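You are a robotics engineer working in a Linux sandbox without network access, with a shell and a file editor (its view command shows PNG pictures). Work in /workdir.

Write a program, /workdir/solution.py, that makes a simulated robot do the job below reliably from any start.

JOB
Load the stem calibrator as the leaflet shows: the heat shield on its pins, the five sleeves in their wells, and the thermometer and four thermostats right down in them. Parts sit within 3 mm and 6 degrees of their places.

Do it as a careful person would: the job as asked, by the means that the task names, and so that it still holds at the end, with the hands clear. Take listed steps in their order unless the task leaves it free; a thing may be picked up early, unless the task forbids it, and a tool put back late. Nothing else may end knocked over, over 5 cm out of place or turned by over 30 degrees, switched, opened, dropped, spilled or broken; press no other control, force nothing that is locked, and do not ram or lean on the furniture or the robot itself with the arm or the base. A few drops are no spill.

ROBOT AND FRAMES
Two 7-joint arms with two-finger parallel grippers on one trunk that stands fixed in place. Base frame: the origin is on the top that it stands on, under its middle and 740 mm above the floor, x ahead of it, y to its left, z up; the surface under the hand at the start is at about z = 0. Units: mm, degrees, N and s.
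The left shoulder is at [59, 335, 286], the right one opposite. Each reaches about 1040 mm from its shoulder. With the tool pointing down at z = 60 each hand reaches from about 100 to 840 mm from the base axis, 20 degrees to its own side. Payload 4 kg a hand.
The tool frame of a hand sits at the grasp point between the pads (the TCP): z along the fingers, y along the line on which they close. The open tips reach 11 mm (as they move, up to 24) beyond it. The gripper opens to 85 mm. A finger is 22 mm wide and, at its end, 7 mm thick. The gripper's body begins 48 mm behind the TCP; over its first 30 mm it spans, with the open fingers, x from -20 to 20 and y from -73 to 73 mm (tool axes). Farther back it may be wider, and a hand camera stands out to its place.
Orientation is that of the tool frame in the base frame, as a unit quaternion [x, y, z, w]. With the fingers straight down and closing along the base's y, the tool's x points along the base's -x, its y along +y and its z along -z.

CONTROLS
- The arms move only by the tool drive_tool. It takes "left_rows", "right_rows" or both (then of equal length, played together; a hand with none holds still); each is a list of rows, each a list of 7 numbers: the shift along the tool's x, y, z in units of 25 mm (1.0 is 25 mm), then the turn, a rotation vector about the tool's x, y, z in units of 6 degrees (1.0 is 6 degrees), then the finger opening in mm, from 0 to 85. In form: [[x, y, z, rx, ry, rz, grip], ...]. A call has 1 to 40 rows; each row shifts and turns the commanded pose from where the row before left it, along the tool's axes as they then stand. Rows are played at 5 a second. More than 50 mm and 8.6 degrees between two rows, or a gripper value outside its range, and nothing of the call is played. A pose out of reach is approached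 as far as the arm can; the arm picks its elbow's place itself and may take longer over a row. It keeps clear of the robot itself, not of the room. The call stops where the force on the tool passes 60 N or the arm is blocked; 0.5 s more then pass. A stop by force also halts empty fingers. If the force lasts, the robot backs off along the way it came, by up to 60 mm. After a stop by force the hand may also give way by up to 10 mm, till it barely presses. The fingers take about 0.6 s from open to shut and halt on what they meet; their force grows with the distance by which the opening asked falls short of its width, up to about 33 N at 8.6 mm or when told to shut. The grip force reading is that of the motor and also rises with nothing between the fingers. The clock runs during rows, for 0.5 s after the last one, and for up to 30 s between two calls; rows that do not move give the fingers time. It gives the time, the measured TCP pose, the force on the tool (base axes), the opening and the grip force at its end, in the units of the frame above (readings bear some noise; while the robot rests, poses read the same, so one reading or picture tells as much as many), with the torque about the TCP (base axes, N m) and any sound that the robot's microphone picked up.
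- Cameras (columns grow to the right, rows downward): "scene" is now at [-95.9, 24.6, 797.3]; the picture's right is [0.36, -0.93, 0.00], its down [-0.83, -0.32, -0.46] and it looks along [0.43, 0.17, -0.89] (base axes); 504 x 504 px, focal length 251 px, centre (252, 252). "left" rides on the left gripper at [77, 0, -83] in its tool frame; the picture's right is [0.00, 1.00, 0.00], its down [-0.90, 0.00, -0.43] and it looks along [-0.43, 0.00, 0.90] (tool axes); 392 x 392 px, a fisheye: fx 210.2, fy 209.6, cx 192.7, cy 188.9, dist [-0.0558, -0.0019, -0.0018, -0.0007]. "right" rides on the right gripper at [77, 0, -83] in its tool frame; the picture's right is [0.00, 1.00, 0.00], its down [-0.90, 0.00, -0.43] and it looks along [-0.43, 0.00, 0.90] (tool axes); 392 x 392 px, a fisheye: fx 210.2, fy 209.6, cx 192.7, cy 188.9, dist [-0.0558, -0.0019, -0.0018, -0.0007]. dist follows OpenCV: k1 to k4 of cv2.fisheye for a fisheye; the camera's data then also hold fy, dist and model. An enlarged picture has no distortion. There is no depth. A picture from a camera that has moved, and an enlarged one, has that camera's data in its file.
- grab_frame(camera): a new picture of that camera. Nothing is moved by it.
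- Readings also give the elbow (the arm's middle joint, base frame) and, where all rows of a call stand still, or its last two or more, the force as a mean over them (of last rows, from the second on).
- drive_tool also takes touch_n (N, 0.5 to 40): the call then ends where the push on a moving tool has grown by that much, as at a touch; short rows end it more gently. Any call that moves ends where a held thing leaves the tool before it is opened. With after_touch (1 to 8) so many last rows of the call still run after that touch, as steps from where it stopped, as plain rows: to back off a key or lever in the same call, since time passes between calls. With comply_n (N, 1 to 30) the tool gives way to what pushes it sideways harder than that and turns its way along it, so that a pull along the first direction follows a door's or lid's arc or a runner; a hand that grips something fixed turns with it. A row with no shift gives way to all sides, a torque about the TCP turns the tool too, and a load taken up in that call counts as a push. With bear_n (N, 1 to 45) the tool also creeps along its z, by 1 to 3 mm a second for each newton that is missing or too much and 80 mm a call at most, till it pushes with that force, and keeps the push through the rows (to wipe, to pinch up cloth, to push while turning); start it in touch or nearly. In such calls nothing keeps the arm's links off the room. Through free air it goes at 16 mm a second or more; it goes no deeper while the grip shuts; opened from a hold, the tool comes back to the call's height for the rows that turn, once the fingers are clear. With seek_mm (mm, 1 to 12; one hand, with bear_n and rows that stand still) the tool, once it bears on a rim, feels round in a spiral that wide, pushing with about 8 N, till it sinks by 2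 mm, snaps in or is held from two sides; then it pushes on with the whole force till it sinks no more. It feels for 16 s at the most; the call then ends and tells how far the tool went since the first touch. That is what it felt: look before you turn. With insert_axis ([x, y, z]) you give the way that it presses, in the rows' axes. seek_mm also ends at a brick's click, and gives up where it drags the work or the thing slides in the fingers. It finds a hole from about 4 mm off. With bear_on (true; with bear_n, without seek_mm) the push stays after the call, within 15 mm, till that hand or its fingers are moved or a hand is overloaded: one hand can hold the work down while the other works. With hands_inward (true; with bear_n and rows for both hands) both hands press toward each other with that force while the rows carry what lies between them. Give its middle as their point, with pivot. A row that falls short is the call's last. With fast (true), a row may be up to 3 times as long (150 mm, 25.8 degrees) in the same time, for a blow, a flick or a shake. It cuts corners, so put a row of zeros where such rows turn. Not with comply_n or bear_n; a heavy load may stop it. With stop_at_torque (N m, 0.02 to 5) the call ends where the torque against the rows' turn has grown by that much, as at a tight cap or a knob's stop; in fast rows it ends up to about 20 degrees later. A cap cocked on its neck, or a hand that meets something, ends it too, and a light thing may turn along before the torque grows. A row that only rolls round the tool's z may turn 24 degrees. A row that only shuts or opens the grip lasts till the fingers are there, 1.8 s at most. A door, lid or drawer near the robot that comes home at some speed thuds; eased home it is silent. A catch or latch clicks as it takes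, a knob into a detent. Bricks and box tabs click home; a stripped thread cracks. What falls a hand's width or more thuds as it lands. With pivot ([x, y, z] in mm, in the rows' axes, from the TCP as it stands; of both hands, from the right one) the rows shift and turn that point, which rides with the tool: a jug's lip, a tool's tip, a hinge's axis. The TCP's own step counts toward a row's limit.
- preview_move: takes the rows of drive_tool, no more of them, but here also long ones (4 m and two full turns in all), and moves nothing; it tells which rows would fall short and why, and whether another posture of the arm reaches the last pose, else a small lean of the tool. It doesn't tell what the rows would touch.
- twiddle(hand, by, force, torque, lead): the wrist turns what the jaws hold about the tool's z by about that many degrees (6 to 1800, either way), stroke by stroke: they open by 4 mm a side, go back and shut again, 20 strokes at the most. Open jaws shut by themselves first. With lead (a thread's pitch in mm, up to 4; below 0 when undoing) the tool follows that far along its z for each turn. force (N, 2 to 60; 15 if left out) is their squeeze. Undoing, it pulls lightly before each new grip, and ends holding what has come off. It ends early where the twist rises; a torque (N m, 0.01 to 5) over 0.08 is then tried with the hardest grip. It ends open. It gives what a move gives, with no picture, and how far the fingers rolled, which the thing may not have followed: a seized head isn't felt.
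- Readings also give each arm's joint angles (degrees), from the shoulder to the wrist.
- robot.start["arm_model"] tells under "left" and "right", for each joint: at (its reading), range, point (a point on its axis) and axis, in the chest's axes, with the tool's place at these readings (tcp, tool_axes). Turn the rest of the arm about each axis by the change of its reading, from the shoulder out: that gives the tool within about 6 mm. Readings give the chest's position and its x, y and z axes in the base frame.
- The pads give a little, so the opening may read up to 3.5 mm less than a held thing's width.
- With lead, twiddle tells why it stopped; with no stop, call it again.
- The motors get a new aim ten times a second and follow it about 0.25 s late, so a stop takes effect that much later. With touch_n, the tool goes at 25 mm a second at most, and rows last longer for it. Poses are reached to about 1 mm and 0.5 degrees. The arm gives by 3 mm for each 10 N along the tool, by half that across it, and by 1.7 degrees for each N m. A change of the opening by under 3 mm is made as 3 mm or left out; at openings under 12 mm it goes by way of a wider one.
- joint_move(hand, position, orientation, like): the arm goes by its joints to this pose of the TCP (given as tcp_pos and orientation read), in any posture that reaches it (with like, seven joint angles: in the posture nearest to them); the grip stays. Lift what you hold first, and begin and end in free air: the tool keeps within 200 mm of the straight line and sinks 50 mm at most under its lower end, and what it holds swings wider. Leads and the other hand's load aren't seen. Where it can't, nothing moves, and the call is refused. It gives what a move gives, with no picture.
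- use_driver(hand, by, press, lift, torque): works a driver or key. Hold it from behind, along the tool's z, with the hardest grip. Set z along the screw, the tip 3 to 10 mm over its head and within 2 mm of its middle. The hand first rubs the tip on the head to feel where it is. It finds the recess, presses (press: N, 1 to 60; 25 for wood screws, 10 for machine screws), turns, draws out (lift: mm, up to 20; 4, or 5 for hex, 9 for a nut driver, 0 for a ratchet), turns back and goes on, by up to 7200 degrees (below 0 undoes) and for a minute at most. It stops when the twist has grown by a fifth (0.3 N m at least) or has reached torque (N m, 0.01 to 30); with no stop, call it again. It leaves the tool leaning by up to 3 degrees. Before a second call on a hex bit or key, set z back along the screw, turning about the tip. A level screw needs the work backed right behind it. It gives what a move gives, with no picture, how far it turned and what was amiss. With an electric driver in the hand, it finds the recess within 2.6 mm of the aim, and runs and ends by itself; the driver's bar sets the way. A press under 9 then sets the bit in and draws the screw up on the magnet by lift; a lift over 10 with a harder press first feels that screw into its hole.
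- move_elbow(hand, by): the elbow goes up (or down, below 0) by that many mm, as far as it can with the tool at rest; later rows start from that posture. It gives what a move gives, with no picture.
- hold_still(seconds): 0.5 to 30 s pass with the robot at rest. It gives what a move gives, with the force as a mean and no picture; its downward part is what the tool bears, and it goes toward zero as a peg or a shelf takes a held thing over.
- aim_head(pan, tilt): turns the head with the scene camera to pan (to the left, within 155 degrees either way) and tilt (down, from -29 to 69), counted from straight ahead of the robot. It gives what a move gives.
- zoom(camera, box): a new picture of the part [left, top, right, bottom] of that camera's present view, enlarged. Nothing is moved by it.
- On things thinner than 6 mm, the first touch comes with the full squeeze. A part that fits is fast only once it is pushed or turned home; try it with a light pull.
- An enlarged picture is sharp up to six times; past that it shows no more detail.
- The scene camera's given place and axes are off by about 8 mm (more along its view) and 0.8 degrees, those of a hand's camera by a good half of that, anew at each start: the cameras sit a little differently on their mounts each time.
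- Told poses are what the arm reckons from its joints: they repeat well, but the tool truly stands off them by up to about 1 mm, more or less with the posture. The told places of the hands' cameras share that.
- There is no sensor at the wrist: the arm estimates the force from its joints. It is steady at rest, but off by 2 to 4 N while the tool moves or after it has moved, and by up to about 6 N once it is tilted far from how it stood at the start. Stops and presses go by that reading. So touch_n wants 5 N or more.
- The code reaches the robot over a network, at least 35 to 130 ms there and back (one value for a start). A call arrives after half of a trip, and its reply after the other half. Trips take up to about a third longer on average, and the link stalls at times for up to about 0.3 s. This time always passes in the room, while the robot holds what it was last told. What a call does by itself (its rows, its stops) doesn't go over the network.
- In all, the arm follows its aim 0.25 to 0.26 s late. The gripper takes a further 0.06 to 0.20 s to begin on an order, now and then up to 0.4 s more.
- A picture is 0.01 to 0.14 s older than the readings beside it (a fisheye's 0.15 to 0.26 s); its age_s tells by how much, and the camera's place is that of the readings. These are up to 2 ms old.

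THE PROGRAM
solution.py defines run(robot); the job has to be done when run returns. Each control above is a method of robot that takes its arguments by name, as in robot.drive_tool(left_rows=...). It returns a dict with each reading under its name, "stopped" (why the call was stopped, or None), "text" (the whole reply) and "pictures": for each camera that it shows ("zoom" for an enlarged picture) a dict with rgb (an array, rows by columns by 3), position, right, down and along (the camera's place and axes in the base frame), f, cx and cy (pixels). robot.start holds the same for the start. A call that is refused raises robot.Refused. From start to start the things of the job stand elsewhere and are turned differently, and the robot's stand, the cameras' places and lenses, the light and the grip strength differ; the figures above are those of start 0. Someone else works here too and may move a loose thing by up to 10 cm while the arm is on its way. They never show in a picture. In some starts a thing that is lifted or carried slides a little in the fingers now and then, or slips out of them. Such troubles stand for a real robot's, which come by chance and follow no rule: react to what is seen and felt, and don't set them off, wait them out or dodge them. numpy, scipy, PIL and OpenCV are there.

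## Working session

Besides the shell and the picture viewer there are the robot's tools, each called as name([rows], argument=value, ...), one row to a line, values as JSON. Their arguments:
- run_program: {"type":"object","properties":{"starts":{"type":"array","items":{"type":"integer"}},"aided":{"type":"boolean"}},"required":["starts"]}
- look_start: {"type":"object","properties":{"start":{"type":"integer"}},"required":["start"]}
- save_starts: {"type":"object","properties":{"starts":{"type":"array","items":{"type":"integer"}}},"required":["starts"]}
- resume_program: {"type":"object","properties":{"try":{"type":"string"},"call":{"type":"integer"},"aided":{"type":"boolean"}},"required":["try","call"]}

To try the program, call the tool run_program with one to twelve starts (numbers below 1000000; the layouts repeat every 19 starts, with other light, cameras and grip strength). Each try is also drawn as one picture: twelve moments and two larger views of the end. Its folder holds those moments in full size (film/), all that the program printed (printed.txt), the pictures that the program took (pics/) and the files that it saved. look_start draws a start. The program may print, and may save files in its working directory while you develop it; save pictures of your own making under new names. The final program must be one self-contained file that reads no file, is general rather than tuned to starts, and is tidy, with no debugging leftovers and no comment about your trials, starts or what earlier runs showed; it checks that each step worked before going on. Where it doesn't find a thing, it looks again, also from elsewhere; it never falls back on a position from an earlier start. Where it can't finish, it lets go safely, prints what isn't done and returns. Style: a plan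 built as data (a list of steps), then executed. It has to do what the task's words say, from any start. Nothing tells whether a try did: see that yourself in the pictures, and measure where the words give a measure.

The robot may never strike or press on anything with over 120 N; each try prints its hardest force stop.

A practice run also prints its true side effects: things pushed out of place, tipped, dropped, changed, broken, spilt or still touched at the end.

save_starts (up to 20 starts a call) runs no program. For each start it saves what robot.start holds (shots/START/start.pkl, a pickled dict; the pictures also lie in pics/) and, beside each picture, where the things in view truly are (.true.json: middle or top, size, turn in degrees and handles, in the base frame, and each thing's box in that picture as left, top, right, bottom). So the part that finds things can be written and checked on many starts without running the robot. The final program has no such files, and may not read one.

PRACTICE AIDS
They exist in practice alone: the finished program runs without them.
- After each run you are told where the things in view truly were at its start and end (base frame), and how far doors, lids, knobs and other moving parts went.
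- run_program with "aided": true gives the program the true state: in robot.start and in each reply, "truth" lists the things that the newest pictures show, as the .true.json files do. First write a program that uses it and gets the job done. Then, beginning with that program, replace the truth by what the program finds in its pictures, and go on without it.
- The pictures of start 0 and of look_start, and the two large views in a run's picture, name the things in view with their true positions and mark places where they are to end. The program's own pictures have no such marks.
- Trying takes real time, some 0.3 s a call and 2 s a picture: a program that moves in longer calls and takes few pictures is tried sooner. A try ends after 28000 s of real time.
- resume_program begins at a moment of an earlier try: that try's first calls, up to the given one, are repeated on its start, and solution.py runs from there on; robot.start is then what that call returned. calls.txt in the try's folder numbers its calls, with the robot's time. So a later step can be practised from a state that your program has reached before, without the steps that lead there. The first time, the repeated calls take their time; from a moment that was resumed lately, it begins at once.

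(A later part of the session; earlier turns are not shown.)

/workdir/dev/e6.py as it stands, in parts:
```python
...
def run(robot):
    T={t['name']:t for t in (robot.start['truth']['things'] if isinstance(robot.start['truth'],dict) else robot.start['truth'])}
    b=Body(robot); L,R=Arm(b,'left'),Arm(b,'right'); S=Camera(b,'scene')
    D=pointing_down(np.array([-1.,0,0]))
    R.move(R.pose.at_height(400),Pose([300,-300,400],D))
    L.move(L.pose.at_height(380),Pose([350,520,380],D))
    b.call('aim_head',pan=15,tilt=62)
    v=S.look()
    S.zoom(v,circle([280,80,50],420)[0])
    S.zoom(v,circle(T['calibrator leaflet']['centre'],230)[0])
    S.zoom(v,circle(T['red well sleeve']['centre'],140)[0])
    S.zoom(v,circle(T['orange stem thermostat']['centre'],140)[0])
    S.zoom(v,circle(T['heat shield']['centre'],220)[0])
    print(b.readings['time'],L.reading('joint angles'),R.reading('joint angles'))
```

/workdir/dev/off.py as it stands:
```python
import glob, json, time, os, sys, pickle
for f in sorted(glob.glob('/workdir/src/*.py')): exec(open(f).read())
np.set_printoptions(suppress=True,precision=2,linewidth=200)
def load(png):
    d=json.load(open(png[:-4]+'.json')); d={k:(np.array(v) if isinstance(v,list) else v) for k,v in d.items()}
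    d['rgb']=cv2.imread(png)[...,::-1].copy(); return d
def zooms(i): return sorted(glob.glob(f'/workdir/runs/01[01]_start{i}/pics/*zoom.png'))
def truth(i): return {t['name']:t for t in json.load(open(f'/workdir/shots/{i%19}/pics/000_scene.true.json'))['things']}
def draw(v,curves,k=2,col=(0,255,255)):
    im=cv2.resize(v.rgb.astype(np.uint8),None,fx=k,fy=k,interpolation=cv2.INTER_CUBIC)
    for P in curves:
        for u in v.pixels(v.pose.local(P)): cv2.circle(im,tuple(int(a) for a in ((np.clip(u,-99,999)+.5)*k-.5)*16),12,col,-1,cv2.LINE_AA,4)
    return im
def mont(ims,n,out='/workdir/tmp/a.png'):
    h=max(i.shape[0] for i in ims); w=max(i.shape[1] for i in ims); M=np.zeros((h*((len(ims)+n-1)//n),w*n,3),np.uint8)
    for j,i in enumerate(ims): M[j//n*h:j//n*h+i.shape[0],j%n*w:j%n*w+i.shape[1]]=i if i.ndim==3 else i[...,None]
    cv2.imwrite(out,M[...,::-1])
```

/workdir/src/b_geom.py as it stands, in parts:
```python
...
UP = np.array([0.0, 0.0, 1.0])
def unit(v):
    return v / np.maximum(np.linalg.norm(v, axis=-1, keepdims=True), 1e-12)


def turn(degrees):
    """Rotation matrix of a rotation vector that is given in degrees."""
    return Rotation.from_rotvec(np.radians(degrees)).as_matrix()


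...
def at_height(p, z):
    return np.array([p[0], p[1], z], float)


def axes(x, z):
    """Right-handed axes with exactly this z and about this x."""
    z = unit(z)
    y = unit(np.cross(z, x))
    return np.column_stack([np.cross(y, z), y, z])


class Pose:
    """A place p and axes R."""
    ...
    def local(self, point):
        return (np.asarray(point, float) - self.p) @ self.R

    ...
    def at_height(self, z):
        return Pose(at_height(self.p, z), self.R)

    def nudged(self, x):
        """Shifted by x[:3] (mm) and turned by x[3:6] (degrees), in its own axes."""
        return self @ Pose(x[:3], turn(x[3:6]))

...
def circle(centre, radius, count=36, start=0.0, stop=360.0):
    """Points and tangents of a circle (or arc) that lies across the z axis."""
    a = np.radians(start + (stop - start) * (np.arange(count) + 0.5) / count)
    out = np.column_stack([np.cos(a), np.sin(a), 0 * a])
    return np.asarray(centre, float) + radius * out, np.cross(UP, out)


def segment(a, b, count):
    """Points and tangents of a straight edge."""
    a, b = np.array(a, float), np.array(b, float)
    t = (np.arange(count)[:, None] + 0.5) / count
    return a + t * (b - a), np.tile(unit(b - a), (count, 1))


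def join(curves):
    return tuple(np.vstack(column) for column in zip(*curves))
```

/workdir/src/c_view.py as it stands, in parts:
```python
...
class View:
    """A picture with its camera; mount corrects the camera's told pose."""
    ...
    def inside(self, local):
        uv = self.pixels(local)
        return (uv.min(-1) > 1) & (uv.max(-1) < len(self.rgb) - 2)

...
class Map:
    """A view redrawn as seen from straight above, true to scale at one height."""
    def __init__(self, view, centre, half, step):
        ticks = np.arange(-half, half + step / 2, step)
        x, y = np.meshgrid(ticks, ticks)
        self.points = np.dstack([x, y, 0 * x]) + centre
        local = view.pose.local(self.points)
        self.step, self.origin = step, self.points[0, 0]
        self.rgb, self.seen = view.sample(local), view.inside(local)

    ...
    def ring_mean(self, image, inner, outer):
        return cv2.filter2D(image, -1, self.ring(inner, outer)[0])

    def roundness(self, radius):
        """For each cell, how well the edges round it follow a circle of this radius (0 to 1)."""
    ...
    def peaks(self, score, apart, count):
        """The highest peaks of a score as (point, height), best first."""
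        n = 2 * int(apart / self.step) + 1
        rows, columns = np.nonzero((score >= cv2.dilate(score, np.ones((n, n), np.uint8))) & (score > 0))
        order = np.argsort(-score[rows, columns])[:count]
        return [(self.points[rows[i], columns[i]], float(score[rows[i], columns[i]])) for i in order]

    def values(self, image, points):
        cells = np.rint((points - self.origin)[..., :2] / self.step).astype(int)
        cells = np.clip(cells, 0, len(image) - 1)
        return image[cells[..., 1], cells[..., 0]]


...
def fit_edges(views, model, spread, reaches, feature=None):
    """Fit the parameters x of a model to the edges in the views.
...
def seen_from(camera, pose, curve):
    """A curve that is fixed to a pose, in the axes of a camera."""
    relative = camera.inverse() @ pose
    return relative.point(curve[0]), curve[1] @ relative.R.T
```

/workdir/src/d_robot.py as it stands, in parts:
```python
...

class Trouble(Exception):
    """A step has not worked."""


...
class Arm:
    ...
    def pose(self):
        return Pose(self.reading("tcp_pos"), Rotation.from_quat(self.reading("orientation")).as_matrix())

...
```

View /workdir/tmp/a.png

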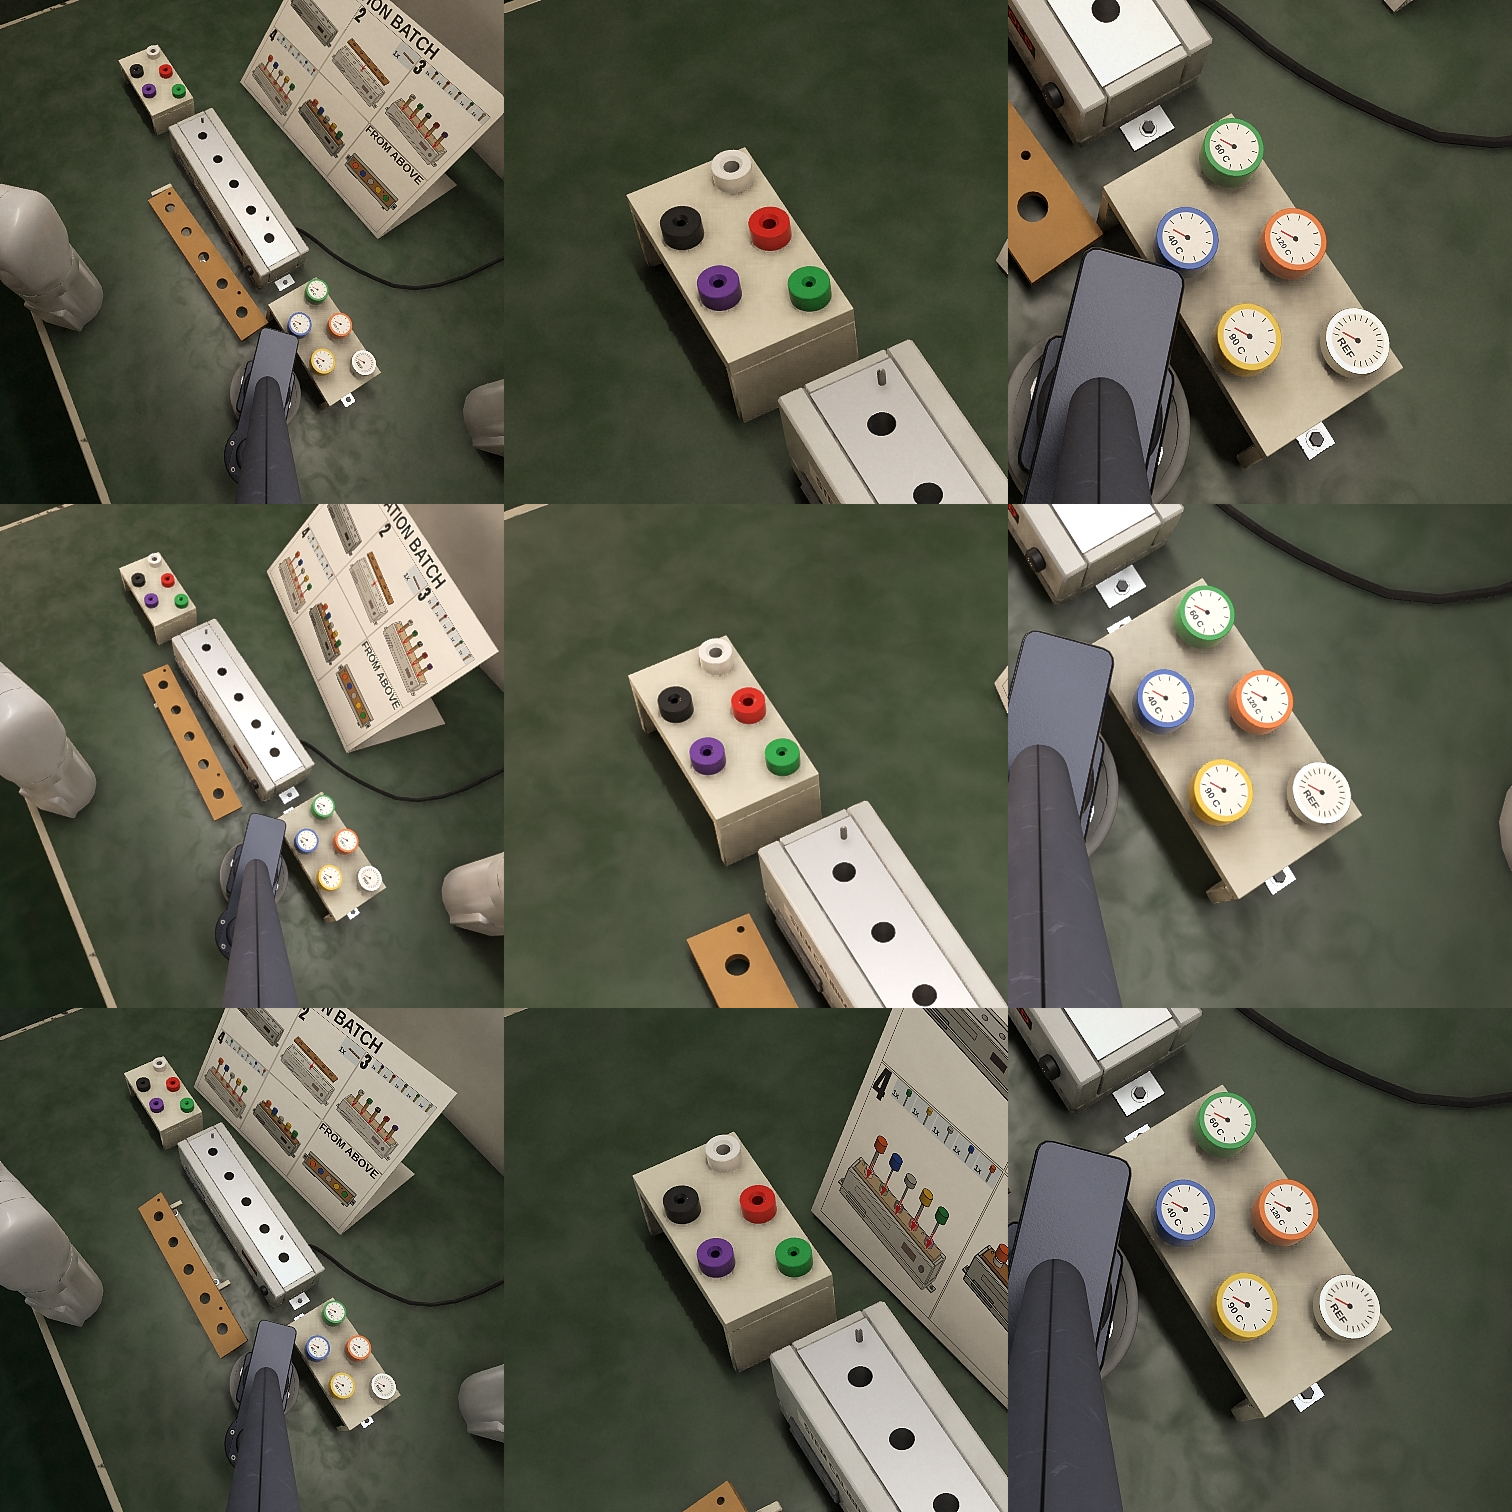

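```bash
cd /workdir && cat > dev/t3.py <<'EOF'
exec(open('/workdir/dev/off.py').read().replace("for f in sorted","OPEN=85\nfor f in sorted"))
WELLS=np.array([112.,56,0,-56,-112])
def pale(rgb): return np.log(rgb[...,2]+12)
def ochre(rgb): return np.log((rgb[...,0]+12)/(rgb[...,2]+12))
def find_row(top, feature):
    image=feature(top.rgb)
    score=(top.ring_mean(image,11,17)-top.ring_mean(image,-1,6))*top.seen
    a=np.radians(np.arange(0,180,1.)); ways=np.column_stack([np.cos(a),np.sin(a),0*a])
    ways=np.vstack([ways*s for s in (0.96,0.98,1,1.02,1.04)])
    best=(None,None,0)
    for point,_ in top.peaks(score,20,40):
        v=top.values(score,point+ways[:,None]*WELLS[:,None])
        q=np.sort(v,1)[:,:3].mean(1); i=q.argmax()
        if q[i]>best[2]: best=(point,unit(ways[i]),q[i],v[i])
    return best
for i in range(19):
    T=truth(i); z=zooms(i); v=View(load(z[0]),np.zeros(6)); t=time.time()
    c=find_row(Map(v,np.array([280,80,72.]),420,1.5),pale)
    s=find_row(Map(v,np.array([280,80,15.]),420,1.5),ochre)
    print(i,c[0],c[1][:2],round(c[2],2),'|',(s[0]-T['heat shield']['centre'])[:2],round(np.degrees(np.arctan2(s[1][1],s[1][0]))-180-T['heat shield']['yaw']),s[3],round(time.time()-t,2))
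EOF
python dev/t3.py; cat > dev/t4.py <<'EOF'
exec(open('/workdir/dev/off.py').read().replace("for f in sorted","OPEN=85\nfor f in sorted"))
D={}
for i in range(19):
    T=truth(i); z=zooms(i)
    for j,ref,h,rad,ring in((2,'red well sleeve',77,(13,),(8,11.5)),(3,'orange stem thermostat',102,(13,16),(13.8,15.2))):
        v=View(load(z[j]),np.zeros(6)); c=at_height(T[ref]['centre'],h); M=Map(v,c,130,0.5)
        sc=sum(M.roundness(r) for r in rad)/len(rad); P=M.peaks(sc,22,7)
        off=np.mean([p for p,_ in P[:5]],0)-np.mean([t['centre'] for n,t in T.items() if ('sleeve' in n if j==2 else 'therm' in n)],0)
        if i<8: print(i,np.array([q for _,q in P]),off[:2])
        col=M.ring_mean(M.rgb,*ring)
        for p,q in P[:5]:
            n=min(T,key=lambda n:np.linalg.norm((np.array(T[n]['centre'])+off-p)[:2]))
            D.setdefault(n,[]).append([*M.values(col,p),q])
for n,a in D.items():
    a=np.array(a); c=np.log(a[:,:3]+12); f=np.column_stack([c[:,0]-c[:,1],c[:,2]-c[:,1],c.max(1),a[:,3]])
    print(n,len(a),a.mean(0)[:3].round(),f.min(0),f.max(0))
EOF
python dev/t4.py
```

```text
0 [287.5 117.5  72. ] [0.71 0.71] 1.88 | [-11.5  -8.5] 0 [0.46 0.51 0.55 0.57 0.57] 0.18
1 [269.5  90.5  72. ] [0.72 0.69] 1.81 | [ 8. -1.] -1 [0.36 0.49 0.53 0.5  0.57] 0.16
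2 [259.   90.5  72. ] [0.71 0.71] 1.44 | [-3.5 -4.5] 1 [0.29 0.36 0.45 0.49 0.53] 0.15
3 [256. 104.  72.] [0.71 0.71] 1.76 | [-5.5 11. ] 1 [0.55 0.6  0.64 0.48 0.68] 0.15
4 [256.  95.  72.] [0.71 0.71] 1.61 | [-11.5   7.5] -1 [0.46 0.6  0.62 0.59 0.62] 0.16
5 [272.5 104.   72. ] [0.71 0.71] 1.63 | [12.  14.5] 0 [0.31 0.43 0.48 0.48 0.55] 0.16
6 [259.   81.5  72. ] [0.71 0.71] 1.32 | [-6.  -9.5] -1 [0.3  0.4  0.48 0.49 0.5 ] 0.17
7 [266.5  96.5  72. ] [0.71 0.71] 1.79 | [-0.5  5. ] 0 [0.4  0.48 0.53 0.54 0.56] 0.15
8 [277.  95.  72.] [0.69 0.72] 1.78 | [12.   3.5] 0 [0.43 0.48 0.57 0.57 0.61] 0.15
9 [269.5 102.5  72. ] [0.71 0.71] 1.86 | [ 8.5 11. ] 1 [0.34 0.43 0.5  0.5  0.51] 0.15
10 [295. 131.  72.] [0.72 0.69] 1.92 | [0.5 5. ] 0 [0.42 0.52 0.56 0.58 0.59] 0.15
11 [275.5  90.5  72. ] [0.71 0.71] 1.9 | [10.5 -1. ] 0 [0.42 0.47 0.54 0.59 0.59] 0.18
12 [257.5  84.5  72. ] [0.71 0.71] 1.67 | [-2.  -8.5] -1 [0.36 0.45 0.59 0.61 0.6 ] 0.15
13 [262.   93.5  72. ] [0.69 0.72] 1.62 | [-0.5  1.5] 1 [0.37 0.47 0.53 0.57 0.53] 0.16
14 [257.5  92.   72. ] [0.71 0.71] 1.52 | [-4.5 -1.5] 0 [0.16 0.32 0.49 0.52 0.52] 0.15
15 [242.5  84.5  72. ] [0.71 0.71] 1.44 | [-18.5  -7.5] 0 [0.23 0.41 0.48 0.47 0.51] 0.17
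16 [271.  92.  72.] [0.71 0.71] 1.48 | [8. 1.] 0 [0.05 0.26 0.4  0.51 0.54] 0.15
17 [263.5  92.   72. ] [0.71 0.71] 1.76 | [ 3.  -2.5] 0 [0.29 0.39 0.53 0.54 0.52] 0.21
18 [263.5  86.   72. ] [0.71 0.71] 1.8 | [-0.5 -6. ] 1 [0.39 0.5  0.61 0.62 0.61] 0.16
0 [0.94 0.94 0.93 0.84 0.84 0.3  0.29] [ -8.8 -11.1]
0 [0.88 0.88 0.87 0.87 0.73 0.32 0.29] [-11.4 -11. ]
1 [0.94 0.93 0.93 0.85 0.84 0.28 0.27] [ 9.7 -1.3]
1 [0.92 0.92 0.91 0.89 0.57 0.32 0.3 ] [ 4.7 -2.1]
2 [0.93 0.91 0.91 0.82 0.74 0.33 0.28] [-8.7 -3.8]
2 [0.93 0.92 0.9  0.9  0.39 0.34 0.29] [1.2 2.4]
3 [0.94 0.94 0.9  0.85 0.83 0.27 0.26] [-4.5 13.9]
3 [0.93 0.92 0.92 0.9  0.66 0.29 0.28] [-3.9 10.3]
4 [0.94 0.92 0.92 0.89 0.82 0.29 0.28] [0.6 8.5]
4 [0.85 0.85 0.82 0.81 0.54 0.25 0.24] [-12.2  -0.7]
5 [0.94 0.94 0.91 0.91 0.89 0.31 0.3 ] [15.7 15. ]
5 [0.94 0.93 0.92 0.9  0.62 0.29 0.27] [10.2 11.5]
6 [0.94 0.92 0.9  0.83 0.82 0.28 0.27] [ -4.5 -12.1]
6 [0.9  0.9  0.88 0.88 0.62 0.31 0.3 ] [ -4.7 -11.5]
7 [0.96 0.95 0.94 0.91 0.9  0.32 0.29] [7.7 9.2]
7 [0.9  0.88 0.88 0.85 0.72 0.3  0.28] [ 1.3 -0.4]
purple well sleeve 19 [116.  69. 144.] [0.42 0.59 4.87 0.86] [0.52 0.71 5.29 0.95]
green well sleeve 19 [ 54. 154.  73.] [-0.99 -0.74  4.92  0.88] [-0.81 -0.61  5.33  0.96]
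red well sleeve 19 [204.  49.  39.] [ 1.17 -0.24  5.25  0.87] [ 1.38 -0.13  5.57  0.94]
black well sleeve 19 [51. 47. 44.] [ 0.01 -0.11  3.96  0.76] [ 0.12 -0.01  4.29  0.91]
white well sleeve 19 [227. 221. 208.] [-0.03 -0.11  5.36  0.74] [ 0.08 -0.    5.59  0.9 ]
blue stem thermostat 19 [104. 124. 181.] [-0.24  0.29  4.99  0.85] [-0.09  0.44  5.52  0.95]
orange stem thermostat 19 [226. 135.  83.] [ 0.32 -0.54  5.33  0.81] [ 0.62 -0.37  5.57  0.93]
yellow stem thermostat 19 [228. 195.  91.] [ 0.02 -0.88  5.34  0.85] [ 0.23 -0.57  5.57  0.96]
green stem thermostat 19 [ 93. 165. 101.] [-0.64 -0.54  4.92  0.82] [-0.41 -0.38  5.43  0.92]
reference thermometer 19 [235. 234. 228.] [-0.08 -0.07  5.3   0.39] [0.05 0.   5.58 0.73]
```

```bash
cd /workdir && cat > src/a_imports.py <<'EOF'
from collections import namedtuple

import cv2
import numpy as np
from scipy.ndimage import gaussian_filter1d
from scipy.spatial.transform import Rotation

# ---------------------------------------------------------------- the things (mm)

# The calibrator. Its x runs along the wells towards the end that has the outer pin.
TOP = 72.0
BLOCK_HALF = np.array([168.0, 45.0])
WELLS = np.array([112.0, 56.0, 0.0, -56.0, -112.0])
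WELL_RADIUS = 8.5
PINS = np.array([[138.0, -14.0, 0.0], [-84.0, -14.0, 0.0]])
PIN_HEIGHT = 14.0

SHIELD_HALF = np.array([148.0, 25.0])
SHIELD_THICKNESS = 8.0

# Sleeves and instruments are a round head on a stem; their origin is the middle of the top face.
# rings: radii of the circles on that face; band: where it shows the part's colour;
# racked, seated: height of that face in the rack and in the calibrator; hold: TCP over that face.
Shape = namedtuple("Shape", "length radius head stem rings band racked seated hold")
SLEEVE = Shape(72.0, 13.0, 12.0, 8.0, (13.0,), (8.0, 11.5), 77.0, 92.0, 13.0)
THERMOSTAT = Shape(95.0, 16.0, 22.0, 3.0, (13.0, 16.0), (13.8, 15.2), 104.0, 119.0, 6.5)
THERMOMETER = Shape(87.0, 16.0, 14.0, 3.0, (16.0,), (13.8, 15.2), 96.0, 111.0, 9.5)

# What goes into which well, as the leaflet shows it.
Part = namedtuple("Part", "name shape colour well")
SLEEVES = [
    Part("white sleeve", SLEEVE, (227, 221, 208), 0),
    Part("green sleeve", SLEEVE, (54, 154, 73), 1),
    Part("black sleeve", SLEEVE, (51, 47, 44), 2),
    Part("red sleeve", SLEEVE, (204, 49, 39), 3),
    Part("purple sleeve", SLEEVE, (116, 69, 144), 4),
]
INSTRUMENTS = [
    Part("orange thermostat", THERMOSTAT, (226, 135, 83), 0),
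    Part("blue thermostat", THERMOSTAT, (104, 124, 181), 1),
    Part("reference thermometer", THERMOMETER, (215, 214, 208), 2),
    Part("yellow thermostat", THERMOSTAT, (228, 195, 91), 3),
    Part("green thermostat", THERMOSTAT, (93, 165, 101), 4),
]
EOF
cat > src/e_find.py <<'EOF'


# ---------------------------------------------------------------- finding things

def dark(rgb):
    return -rgb.mean(-1)


def warm(rgb):
    return rgb[..., 0] - 0.7 * rgb[..., 2]


def pale(rgb):
    return np.log(rgb[..., 2] + 12)


def ochre(rgb):
    return np.log((rgb[..., 0] + 12) / (rgb[..., 2] + 12))


def find_row(top, feature, least):
    """The pose of five holes in a row, as in the calibrator and the shield, or None."""
    image = feature(top.rgb)
    score = (top.ring_mean(image, 11, 17) - top.ring_mean(image, -1, 6)) * top.seen
    bearings = circle([0, 0, 0], 1, 180, -45, 135)[0]
    ways = np.vstack([bearings * scale for scale in np.linspace(0.9, 1.1, 11)])
    best = None
    for middle, _ in top.peaks(score, 20, 40):
        holes = top.values(score, middle + ways[:, None] * WELLS[:, None])
        quality = np.sort(holes, 1)[:, :3].mean(1)
        if quality.max() > least:
            least, way = quality.max(), ways[quality.argmax()]
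            eye = top.view.pose.p
            best = Pose(eye + (middle - eye) / np.linalg.norm(way), axes(way, UP))
    return best


def about_turn(pose):
    return pose @ Pose([0, 0, 0], turn([0, 0, 180]))


def spot_contrast(views, pose, feature):
    """How much the places of the pins differ from what lies round them."""
    def contrast(view, pin):
        middle, around = (pose.point(circle(pin, radius, 12)[0]) for radius in (1.2, 6.5))
        if not view.inside(view.pose.local(around)).all():
            return 0.0
        return abs(np.median(feature(view.colours(around))) - feature(view.colours(middle)).mean())

    return np.mean([contrast(view, pin) for view in views for pin in PINS])


def right_way_round(views, pose, feature):
    return max(pose, about_turn(pose), key=lambda way: spot_contrast(views, way, feature))


def fit_calibrator(views, guess):
    """The calibrator's pose and the camera's true place on the hand, from views of the bare wells."""
    def model(x, view):
        wells = join([circle([u, 0, 0], WELL_RADIUS + x[9]) for u in WELLS])
        return seen_from(view.told.nudged(x[:6]), placed(x), wells)

    def placed(x):
        return guess.nudged([x[6], x[7], 0, 0, 0, x[8]])

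    x, misses = fit_edges(views, model, [5, 5, 5, 0.5, 0.5, 0.5, 10, 10, 2, 0.5], (9, 7, 4, 2, 1.2, 1.2), dark)
    return placed(x), x[:6], (misses < 0.5).mean()


def shield_edges():
    length, width = SHIELD_HALF
    corners = [(-length, -width, 0), (length, -width, 0), (length, width, 0), (-length, width, 0)]
    holes = [circle([u, 0, 0], 9.1) for u in WELLS] + [circle(pin, 3.1, 12) for pin in PINS]
    return join([(points, -tangents) for points, tangents in holes]
                + [segment(corners[i - 1], corners[i], 50 if i % 2 else 12) for i in range(4)])


def fit_shield(views, guess, reaches=(8, 5, 3, 2, 1.2, 1.2)):
    """The pose of the shield's top face, or None if a view does not bear it out."""
    edges = shield_edges()
    x, misses = fit_edges(views, lambda x, view: seen_from(view.pose, guess.nudged(x), edges),
                          [8, 8, 8, 10, 5, 5], reaches, warm)
    note("fit_shield", x, (misses < 0.6).mean(1))
    return guess.nudged(x) if (misses < 0.6).mean(1).min() > 0.35 else None


def spot_shield(view, near, half):
    """The shield in one picture, at about the height of the point near."""
    row = find_row(Map(view, near, half, 1.5), ochre, 0.15)
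    return row and right_way_round([view], fit_shield([view], row) or row, ochre)


def tint(rgb):
    red, green, blue = np.log(np.asarray(rgb, float) + 12)
    return np.array([red - green, blue - green, 0.5 * max(red, green, blue)])


def family(part):
    return SLEEVES if part in SLEEVES else INSTRUMENTS


def spot_heads(view, part, near, half, step=0.5):
    """The middles of the upright heads that look like this part's, best first."""
    top = Map(view, near, half, step)
    score = np.mean([top.roundness(radius) for radius in part.shape.rings], 0)
    colours = top.ring_mean(top.rgb, *part.shape.band)

    def likest(point):
        seen = tint(top.values(colours, point))
        return min(family(part), key=lambda other: np.linalg.norm(tint(other.colour) - seen))

    return [point for point, quality in top.peaks(score, 10, 30) if quality > 0.45 and likest(point) == part]
EOF
python - <<'EOF'
import re
s=open('/workdir/src/c_view.py').read()
s=s.replace("self.step, self.origin = step, self.points[0, 0]","self.view, self.step, self.origin = view, step, self.points[0, 0]")
open('/workdir/src/c_view.py','w').write(s)
s=open('/workdir/src/d_robot.py').read()
s=s.replace("class Trouble(Exception):","OPEN = 85.0\n\n\nclass Trouble(Exception):")
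open('/workdir/src/d_robot.py','w').write(s)
EOF
cat > src/c_zdebug.py <<'EOF'
np.set_printoptions(suppress=True, precision=2, linewidth=200)
LOG = []
def note(*a):
    LOG.append(" ".join(str(np.round(x, 2)) if isinstance(x, (float, np.floating)) else str(x) for x in a))
EOF
cat > dev/t5.py <<'EOF'
exec(open('/workdir/dev/off.py').read())
for i in range(19):
    T=truth(i); z=zooms(i); v=View(load(z[0]),np.zeros(6)); t=time.time()
    out=[]
    for p in SLEEVES+INSTRUMENTS:
        H=spot_heads(v,p,np.array([280,80,p.shape.racked]),420,1.0)
        n=[k for k in T if k.split()[0]==p.name.split()[0] and k.split()[-1]==p.name.split()[-1]][0]
        out.append(''.join('T' if np.linalg.norm((h-T[n]['centre'])[:2])<25 else 'f' for h in H))
    s=spot_shield(v,np.array([280,80,15.]),420)
    print(i,out,round(time.time()-t,1),s.p,s.R[:,0],LOG[-1][-7:])
EOF
python dev/t5.py
```

```text
0 ['fTfffffffffffff', 'T', 'T', 'T', 'T', 'Tf', 'T', 'Tffffff', 'T', 'Tf'] 3.0 [166.54 137.14  23.08] [ 0.66  0.75 -0.04]  [0.92]
1 ['fffTffffff', 'T', 'Tff', 'T', 'T', 'Tf', 'T', 'Tfffffff', 'T', 'Tf'] 2.8 [164.42 144.98  20.25] [0.68 0.73 0.01]  [0.95]
2 ['ffffTffff', 'T', 'T', 'T', 'T', '', 'T', 'ffTfffff', 'T', 'T'] 2.8 [189.88 218.53  -3.74] [0.83 0.56 0.01]  [0.93]
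3 ['ffffTf', 'T', 'T', 'T', 'T', 'Tf', 'T', 'Tffff', 'T', 'Tf'] 2.9 [133.92 176.7   16.83] [0.44 0.9  0.  ]  [0.97]
4 ['Tfffffffff', 'T', 'T', 'T', 'T', 'Tf', 'T', 'Tffffff', 'T', 'Tf'] 2.8 [121.59 170.99  33.31] [0.74 0.67 0.01]  [0.99]
5 ['ffffTfff', 'T', 'T', 'T', 'T', 'Tf', 'T', 'Tfffff', 'T', 'Tf'] 2.7 [203.32 172.53  21.94] [0.74 0.67 0.01]  [0.94]
6 ['ffffTff', 'T', 'Tf', 'T', 'T', 'f', '', 'Tfffffffff', '', ''] 2.7 [134.49 144.05  13.11] [0.71 0.7  0.01]  [0.68]
7 ['fffTfffffff', 'T', 'T', 'T', 'T', 'Tf', 'T', 'Tffffff', 'T', 'Tf'] 2.6 [129.21 168.17  26.12] [0.74 0.67 0.02]  [0.95]
8 ['ffffffffffff', 'T', 'T', 'T', 'T', 'Tf', 'T', 'Tfffff', 'T', 'Tf'] 2.6 [152.73 159.73  28.68] [0.71 0.71 0.01] ] [0.9]
9 ['fffTfff', 'T', 'T', 'T', 'T', 'Tf', 'T', 'Tfffff', 'T', 'Tf'] 2.6 [217.4  212.1   18.36] [0.73 0.68 0.01]  [0.99]
10 ['fffTff', 'T', 'T', 'T', 'T', 'Tf', 'T', 'Tfffff', 'T', 'Tf'] 2.7 [173.91 179.78  14.55] [0.75 0.67 0.  ]  [0.98]
11 ['ffffTffff', 'T', 'T', 'T', 'T', 'Tf', 'T', 'Tffff', 'T', 'Tf'] 2.8 [207.03 216.56  24.71] [0.81 0.59 0.03]  [0.97]
12 ['ffffTffffff', 'T', 'T', 'T', 'T', 'Tf', 'T', 'Tfffffff', 'T', 'T'] 2.9 [204.99 206.09   8.26] [0.87 0.48 0.06]  [0.98]
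13 ['ffffTfffffffff', 'T', 'Tf', 'T', 'T', 'Tf', 'T', 'Tfffff', 'T', 'Tf'] 2.9 [147.07 152.98  16.58] [ 0.59  0.81 -0.03]  [0.92]
14 ['ffffTfffffffffffff', 'T', 'T', 'T', 'T', 'T', 'T', 'Tfffffffffff', 'T', 'T'] 2.8 [201.28 218.99   7.73] [0.92 0.38 0.05]  [0.92]
15 ['fffffffffff', 'f', 'f', 'f', 'f', 'T', 'T', 'Tffffffff', 'T', 'T'] 2.9 [168.58 157.27  11.9 ] [ 0.64  0.76 -0.01]  [0.95]
16 ['fffTfffffffffffff', 'T', 'T', 'T', 'T', 'Tf', '', 'Tfffffffffff', 'T', ''] 2.8 [208.25 210.38  24.26] [0.86 0.51 0.06] ] [0.9]
17 ['ffffTfff', 'T', 'T', 'T', 'T', 'Tf', 'T', 'Tffff', 'T', 'T'] 2.8 [239.82 222.3    5.58] [0.78 0.62 0.03]  [0.95]
18 ['ffTffffffff', 'T', 'Tf', 'T', 'T', 'Tf', 'T', 'Tfff', 'T', 'Tf'] 2.8 [156.93 189.96  20.74] [0.9  0.44 0.04]  [0.98]
```

```bash
cd /workdir && cat > dev/t6.py <<'EOF'
exec(open('/workdir/dev/off.py').read())
rs=np.arange(2,18,1.)
print(rs)
ims=[]
for p in SLEEVES+INSTRUMENTS:
    A=[]
    for i in (0,3,6,8,13,16):
        T=truth(i); z=zooms(i); j,ref=(2,'red well sleeve') if p in SLEEVES else (3,'orange stem thermostat')
        v=View(load(z[j]),np.zeros(6)); H=spot_heads(v,p,at_height(T[ref]['centre'],p.shape.racked),130)
        M=Map(v,H[0],25,0.5); A.append([M.roundness(r)[50,50] for r in rs])
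        if i==13: ims.append(Map(v,H[0],25,0.2).rgb[::-1].astype(np.uint8))
    print(p.name[:12],np.min(A,0),len(H))
mont(ims,5)
EOF
python dev/t6.py
```

```text
[ 2.  3.  4.  5.  6.  7.  8.  9. 10. 11. 12. 13. 14. 15. 16. 17.]
white sleeve [ 0.17  0.32  0.42  0.39  0.41  0.58  0.47  0.1  -0.    0.12  0.47  0.82  0.48  0.19  0.13  0.05] 1
green sleeve [ 0.03  0.35  0.68  0.64  0.16  0.02 -0.02 -0.03 -0.01  0.33  0.8   0.91  0.69  0.34  0.17  0.13] 1
black sleeve [-0.3  -0.06  0.21  0.48  0.28  0.11 -0.04 -0.03  0.09  0.44  0.72  0.83  0.41  0.07  0.01  0.02] 1
red sleeve [ 0.14  0.39  0.48  0.44  0.5   0.6   0.18 -0.    0.04  0.36  0.75  0.9   0.67  0.33  0.13  0.08] 1
purple sleev [ 0.17  0.3   0.45  0.69  0.69  0.21 -0.02 -0.02  0.03  0.34  0.82  0.92  0.66  0.22  0.04  0.08] 1
orange therm [ 0.55  0.   -0.13 -0.08 -0.02 -0.1  -0.09  0.02 -0.14 -0.24  0.16  0.81  0.8   0.72  0.91  0.75] 1
blue thermos [ 0.53 -0.03 -0.12 -0.09 -0.04 -0.12 -0.14 -0.03 -0.1  -0.23  0.16  0.79  0.79  0.73  0.93  0.66] 1
reference th [ 0.54 -0.   -0.09 -0.02 -0.03 -0.16 -0.13  0.06 -0.21 -0.56 -0.38  0.27  0.28  0.6   0.81  0.49] 2
yellow therm [ 0.53 -0.   -0.13 -0.08 -0.03 -0.12 -0.13  0.02 -0.12 -0.25  0.2   0.84  0.79  0.72  0.93  0.77] 1
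green thermo [ 0.56  0.01 -0.12 -0.08 -0.04 -0.12 -0.13 -0.01 -0.13 -0.26  0.11  0.81  0.78  0.7   0.88  0.64] 1
```

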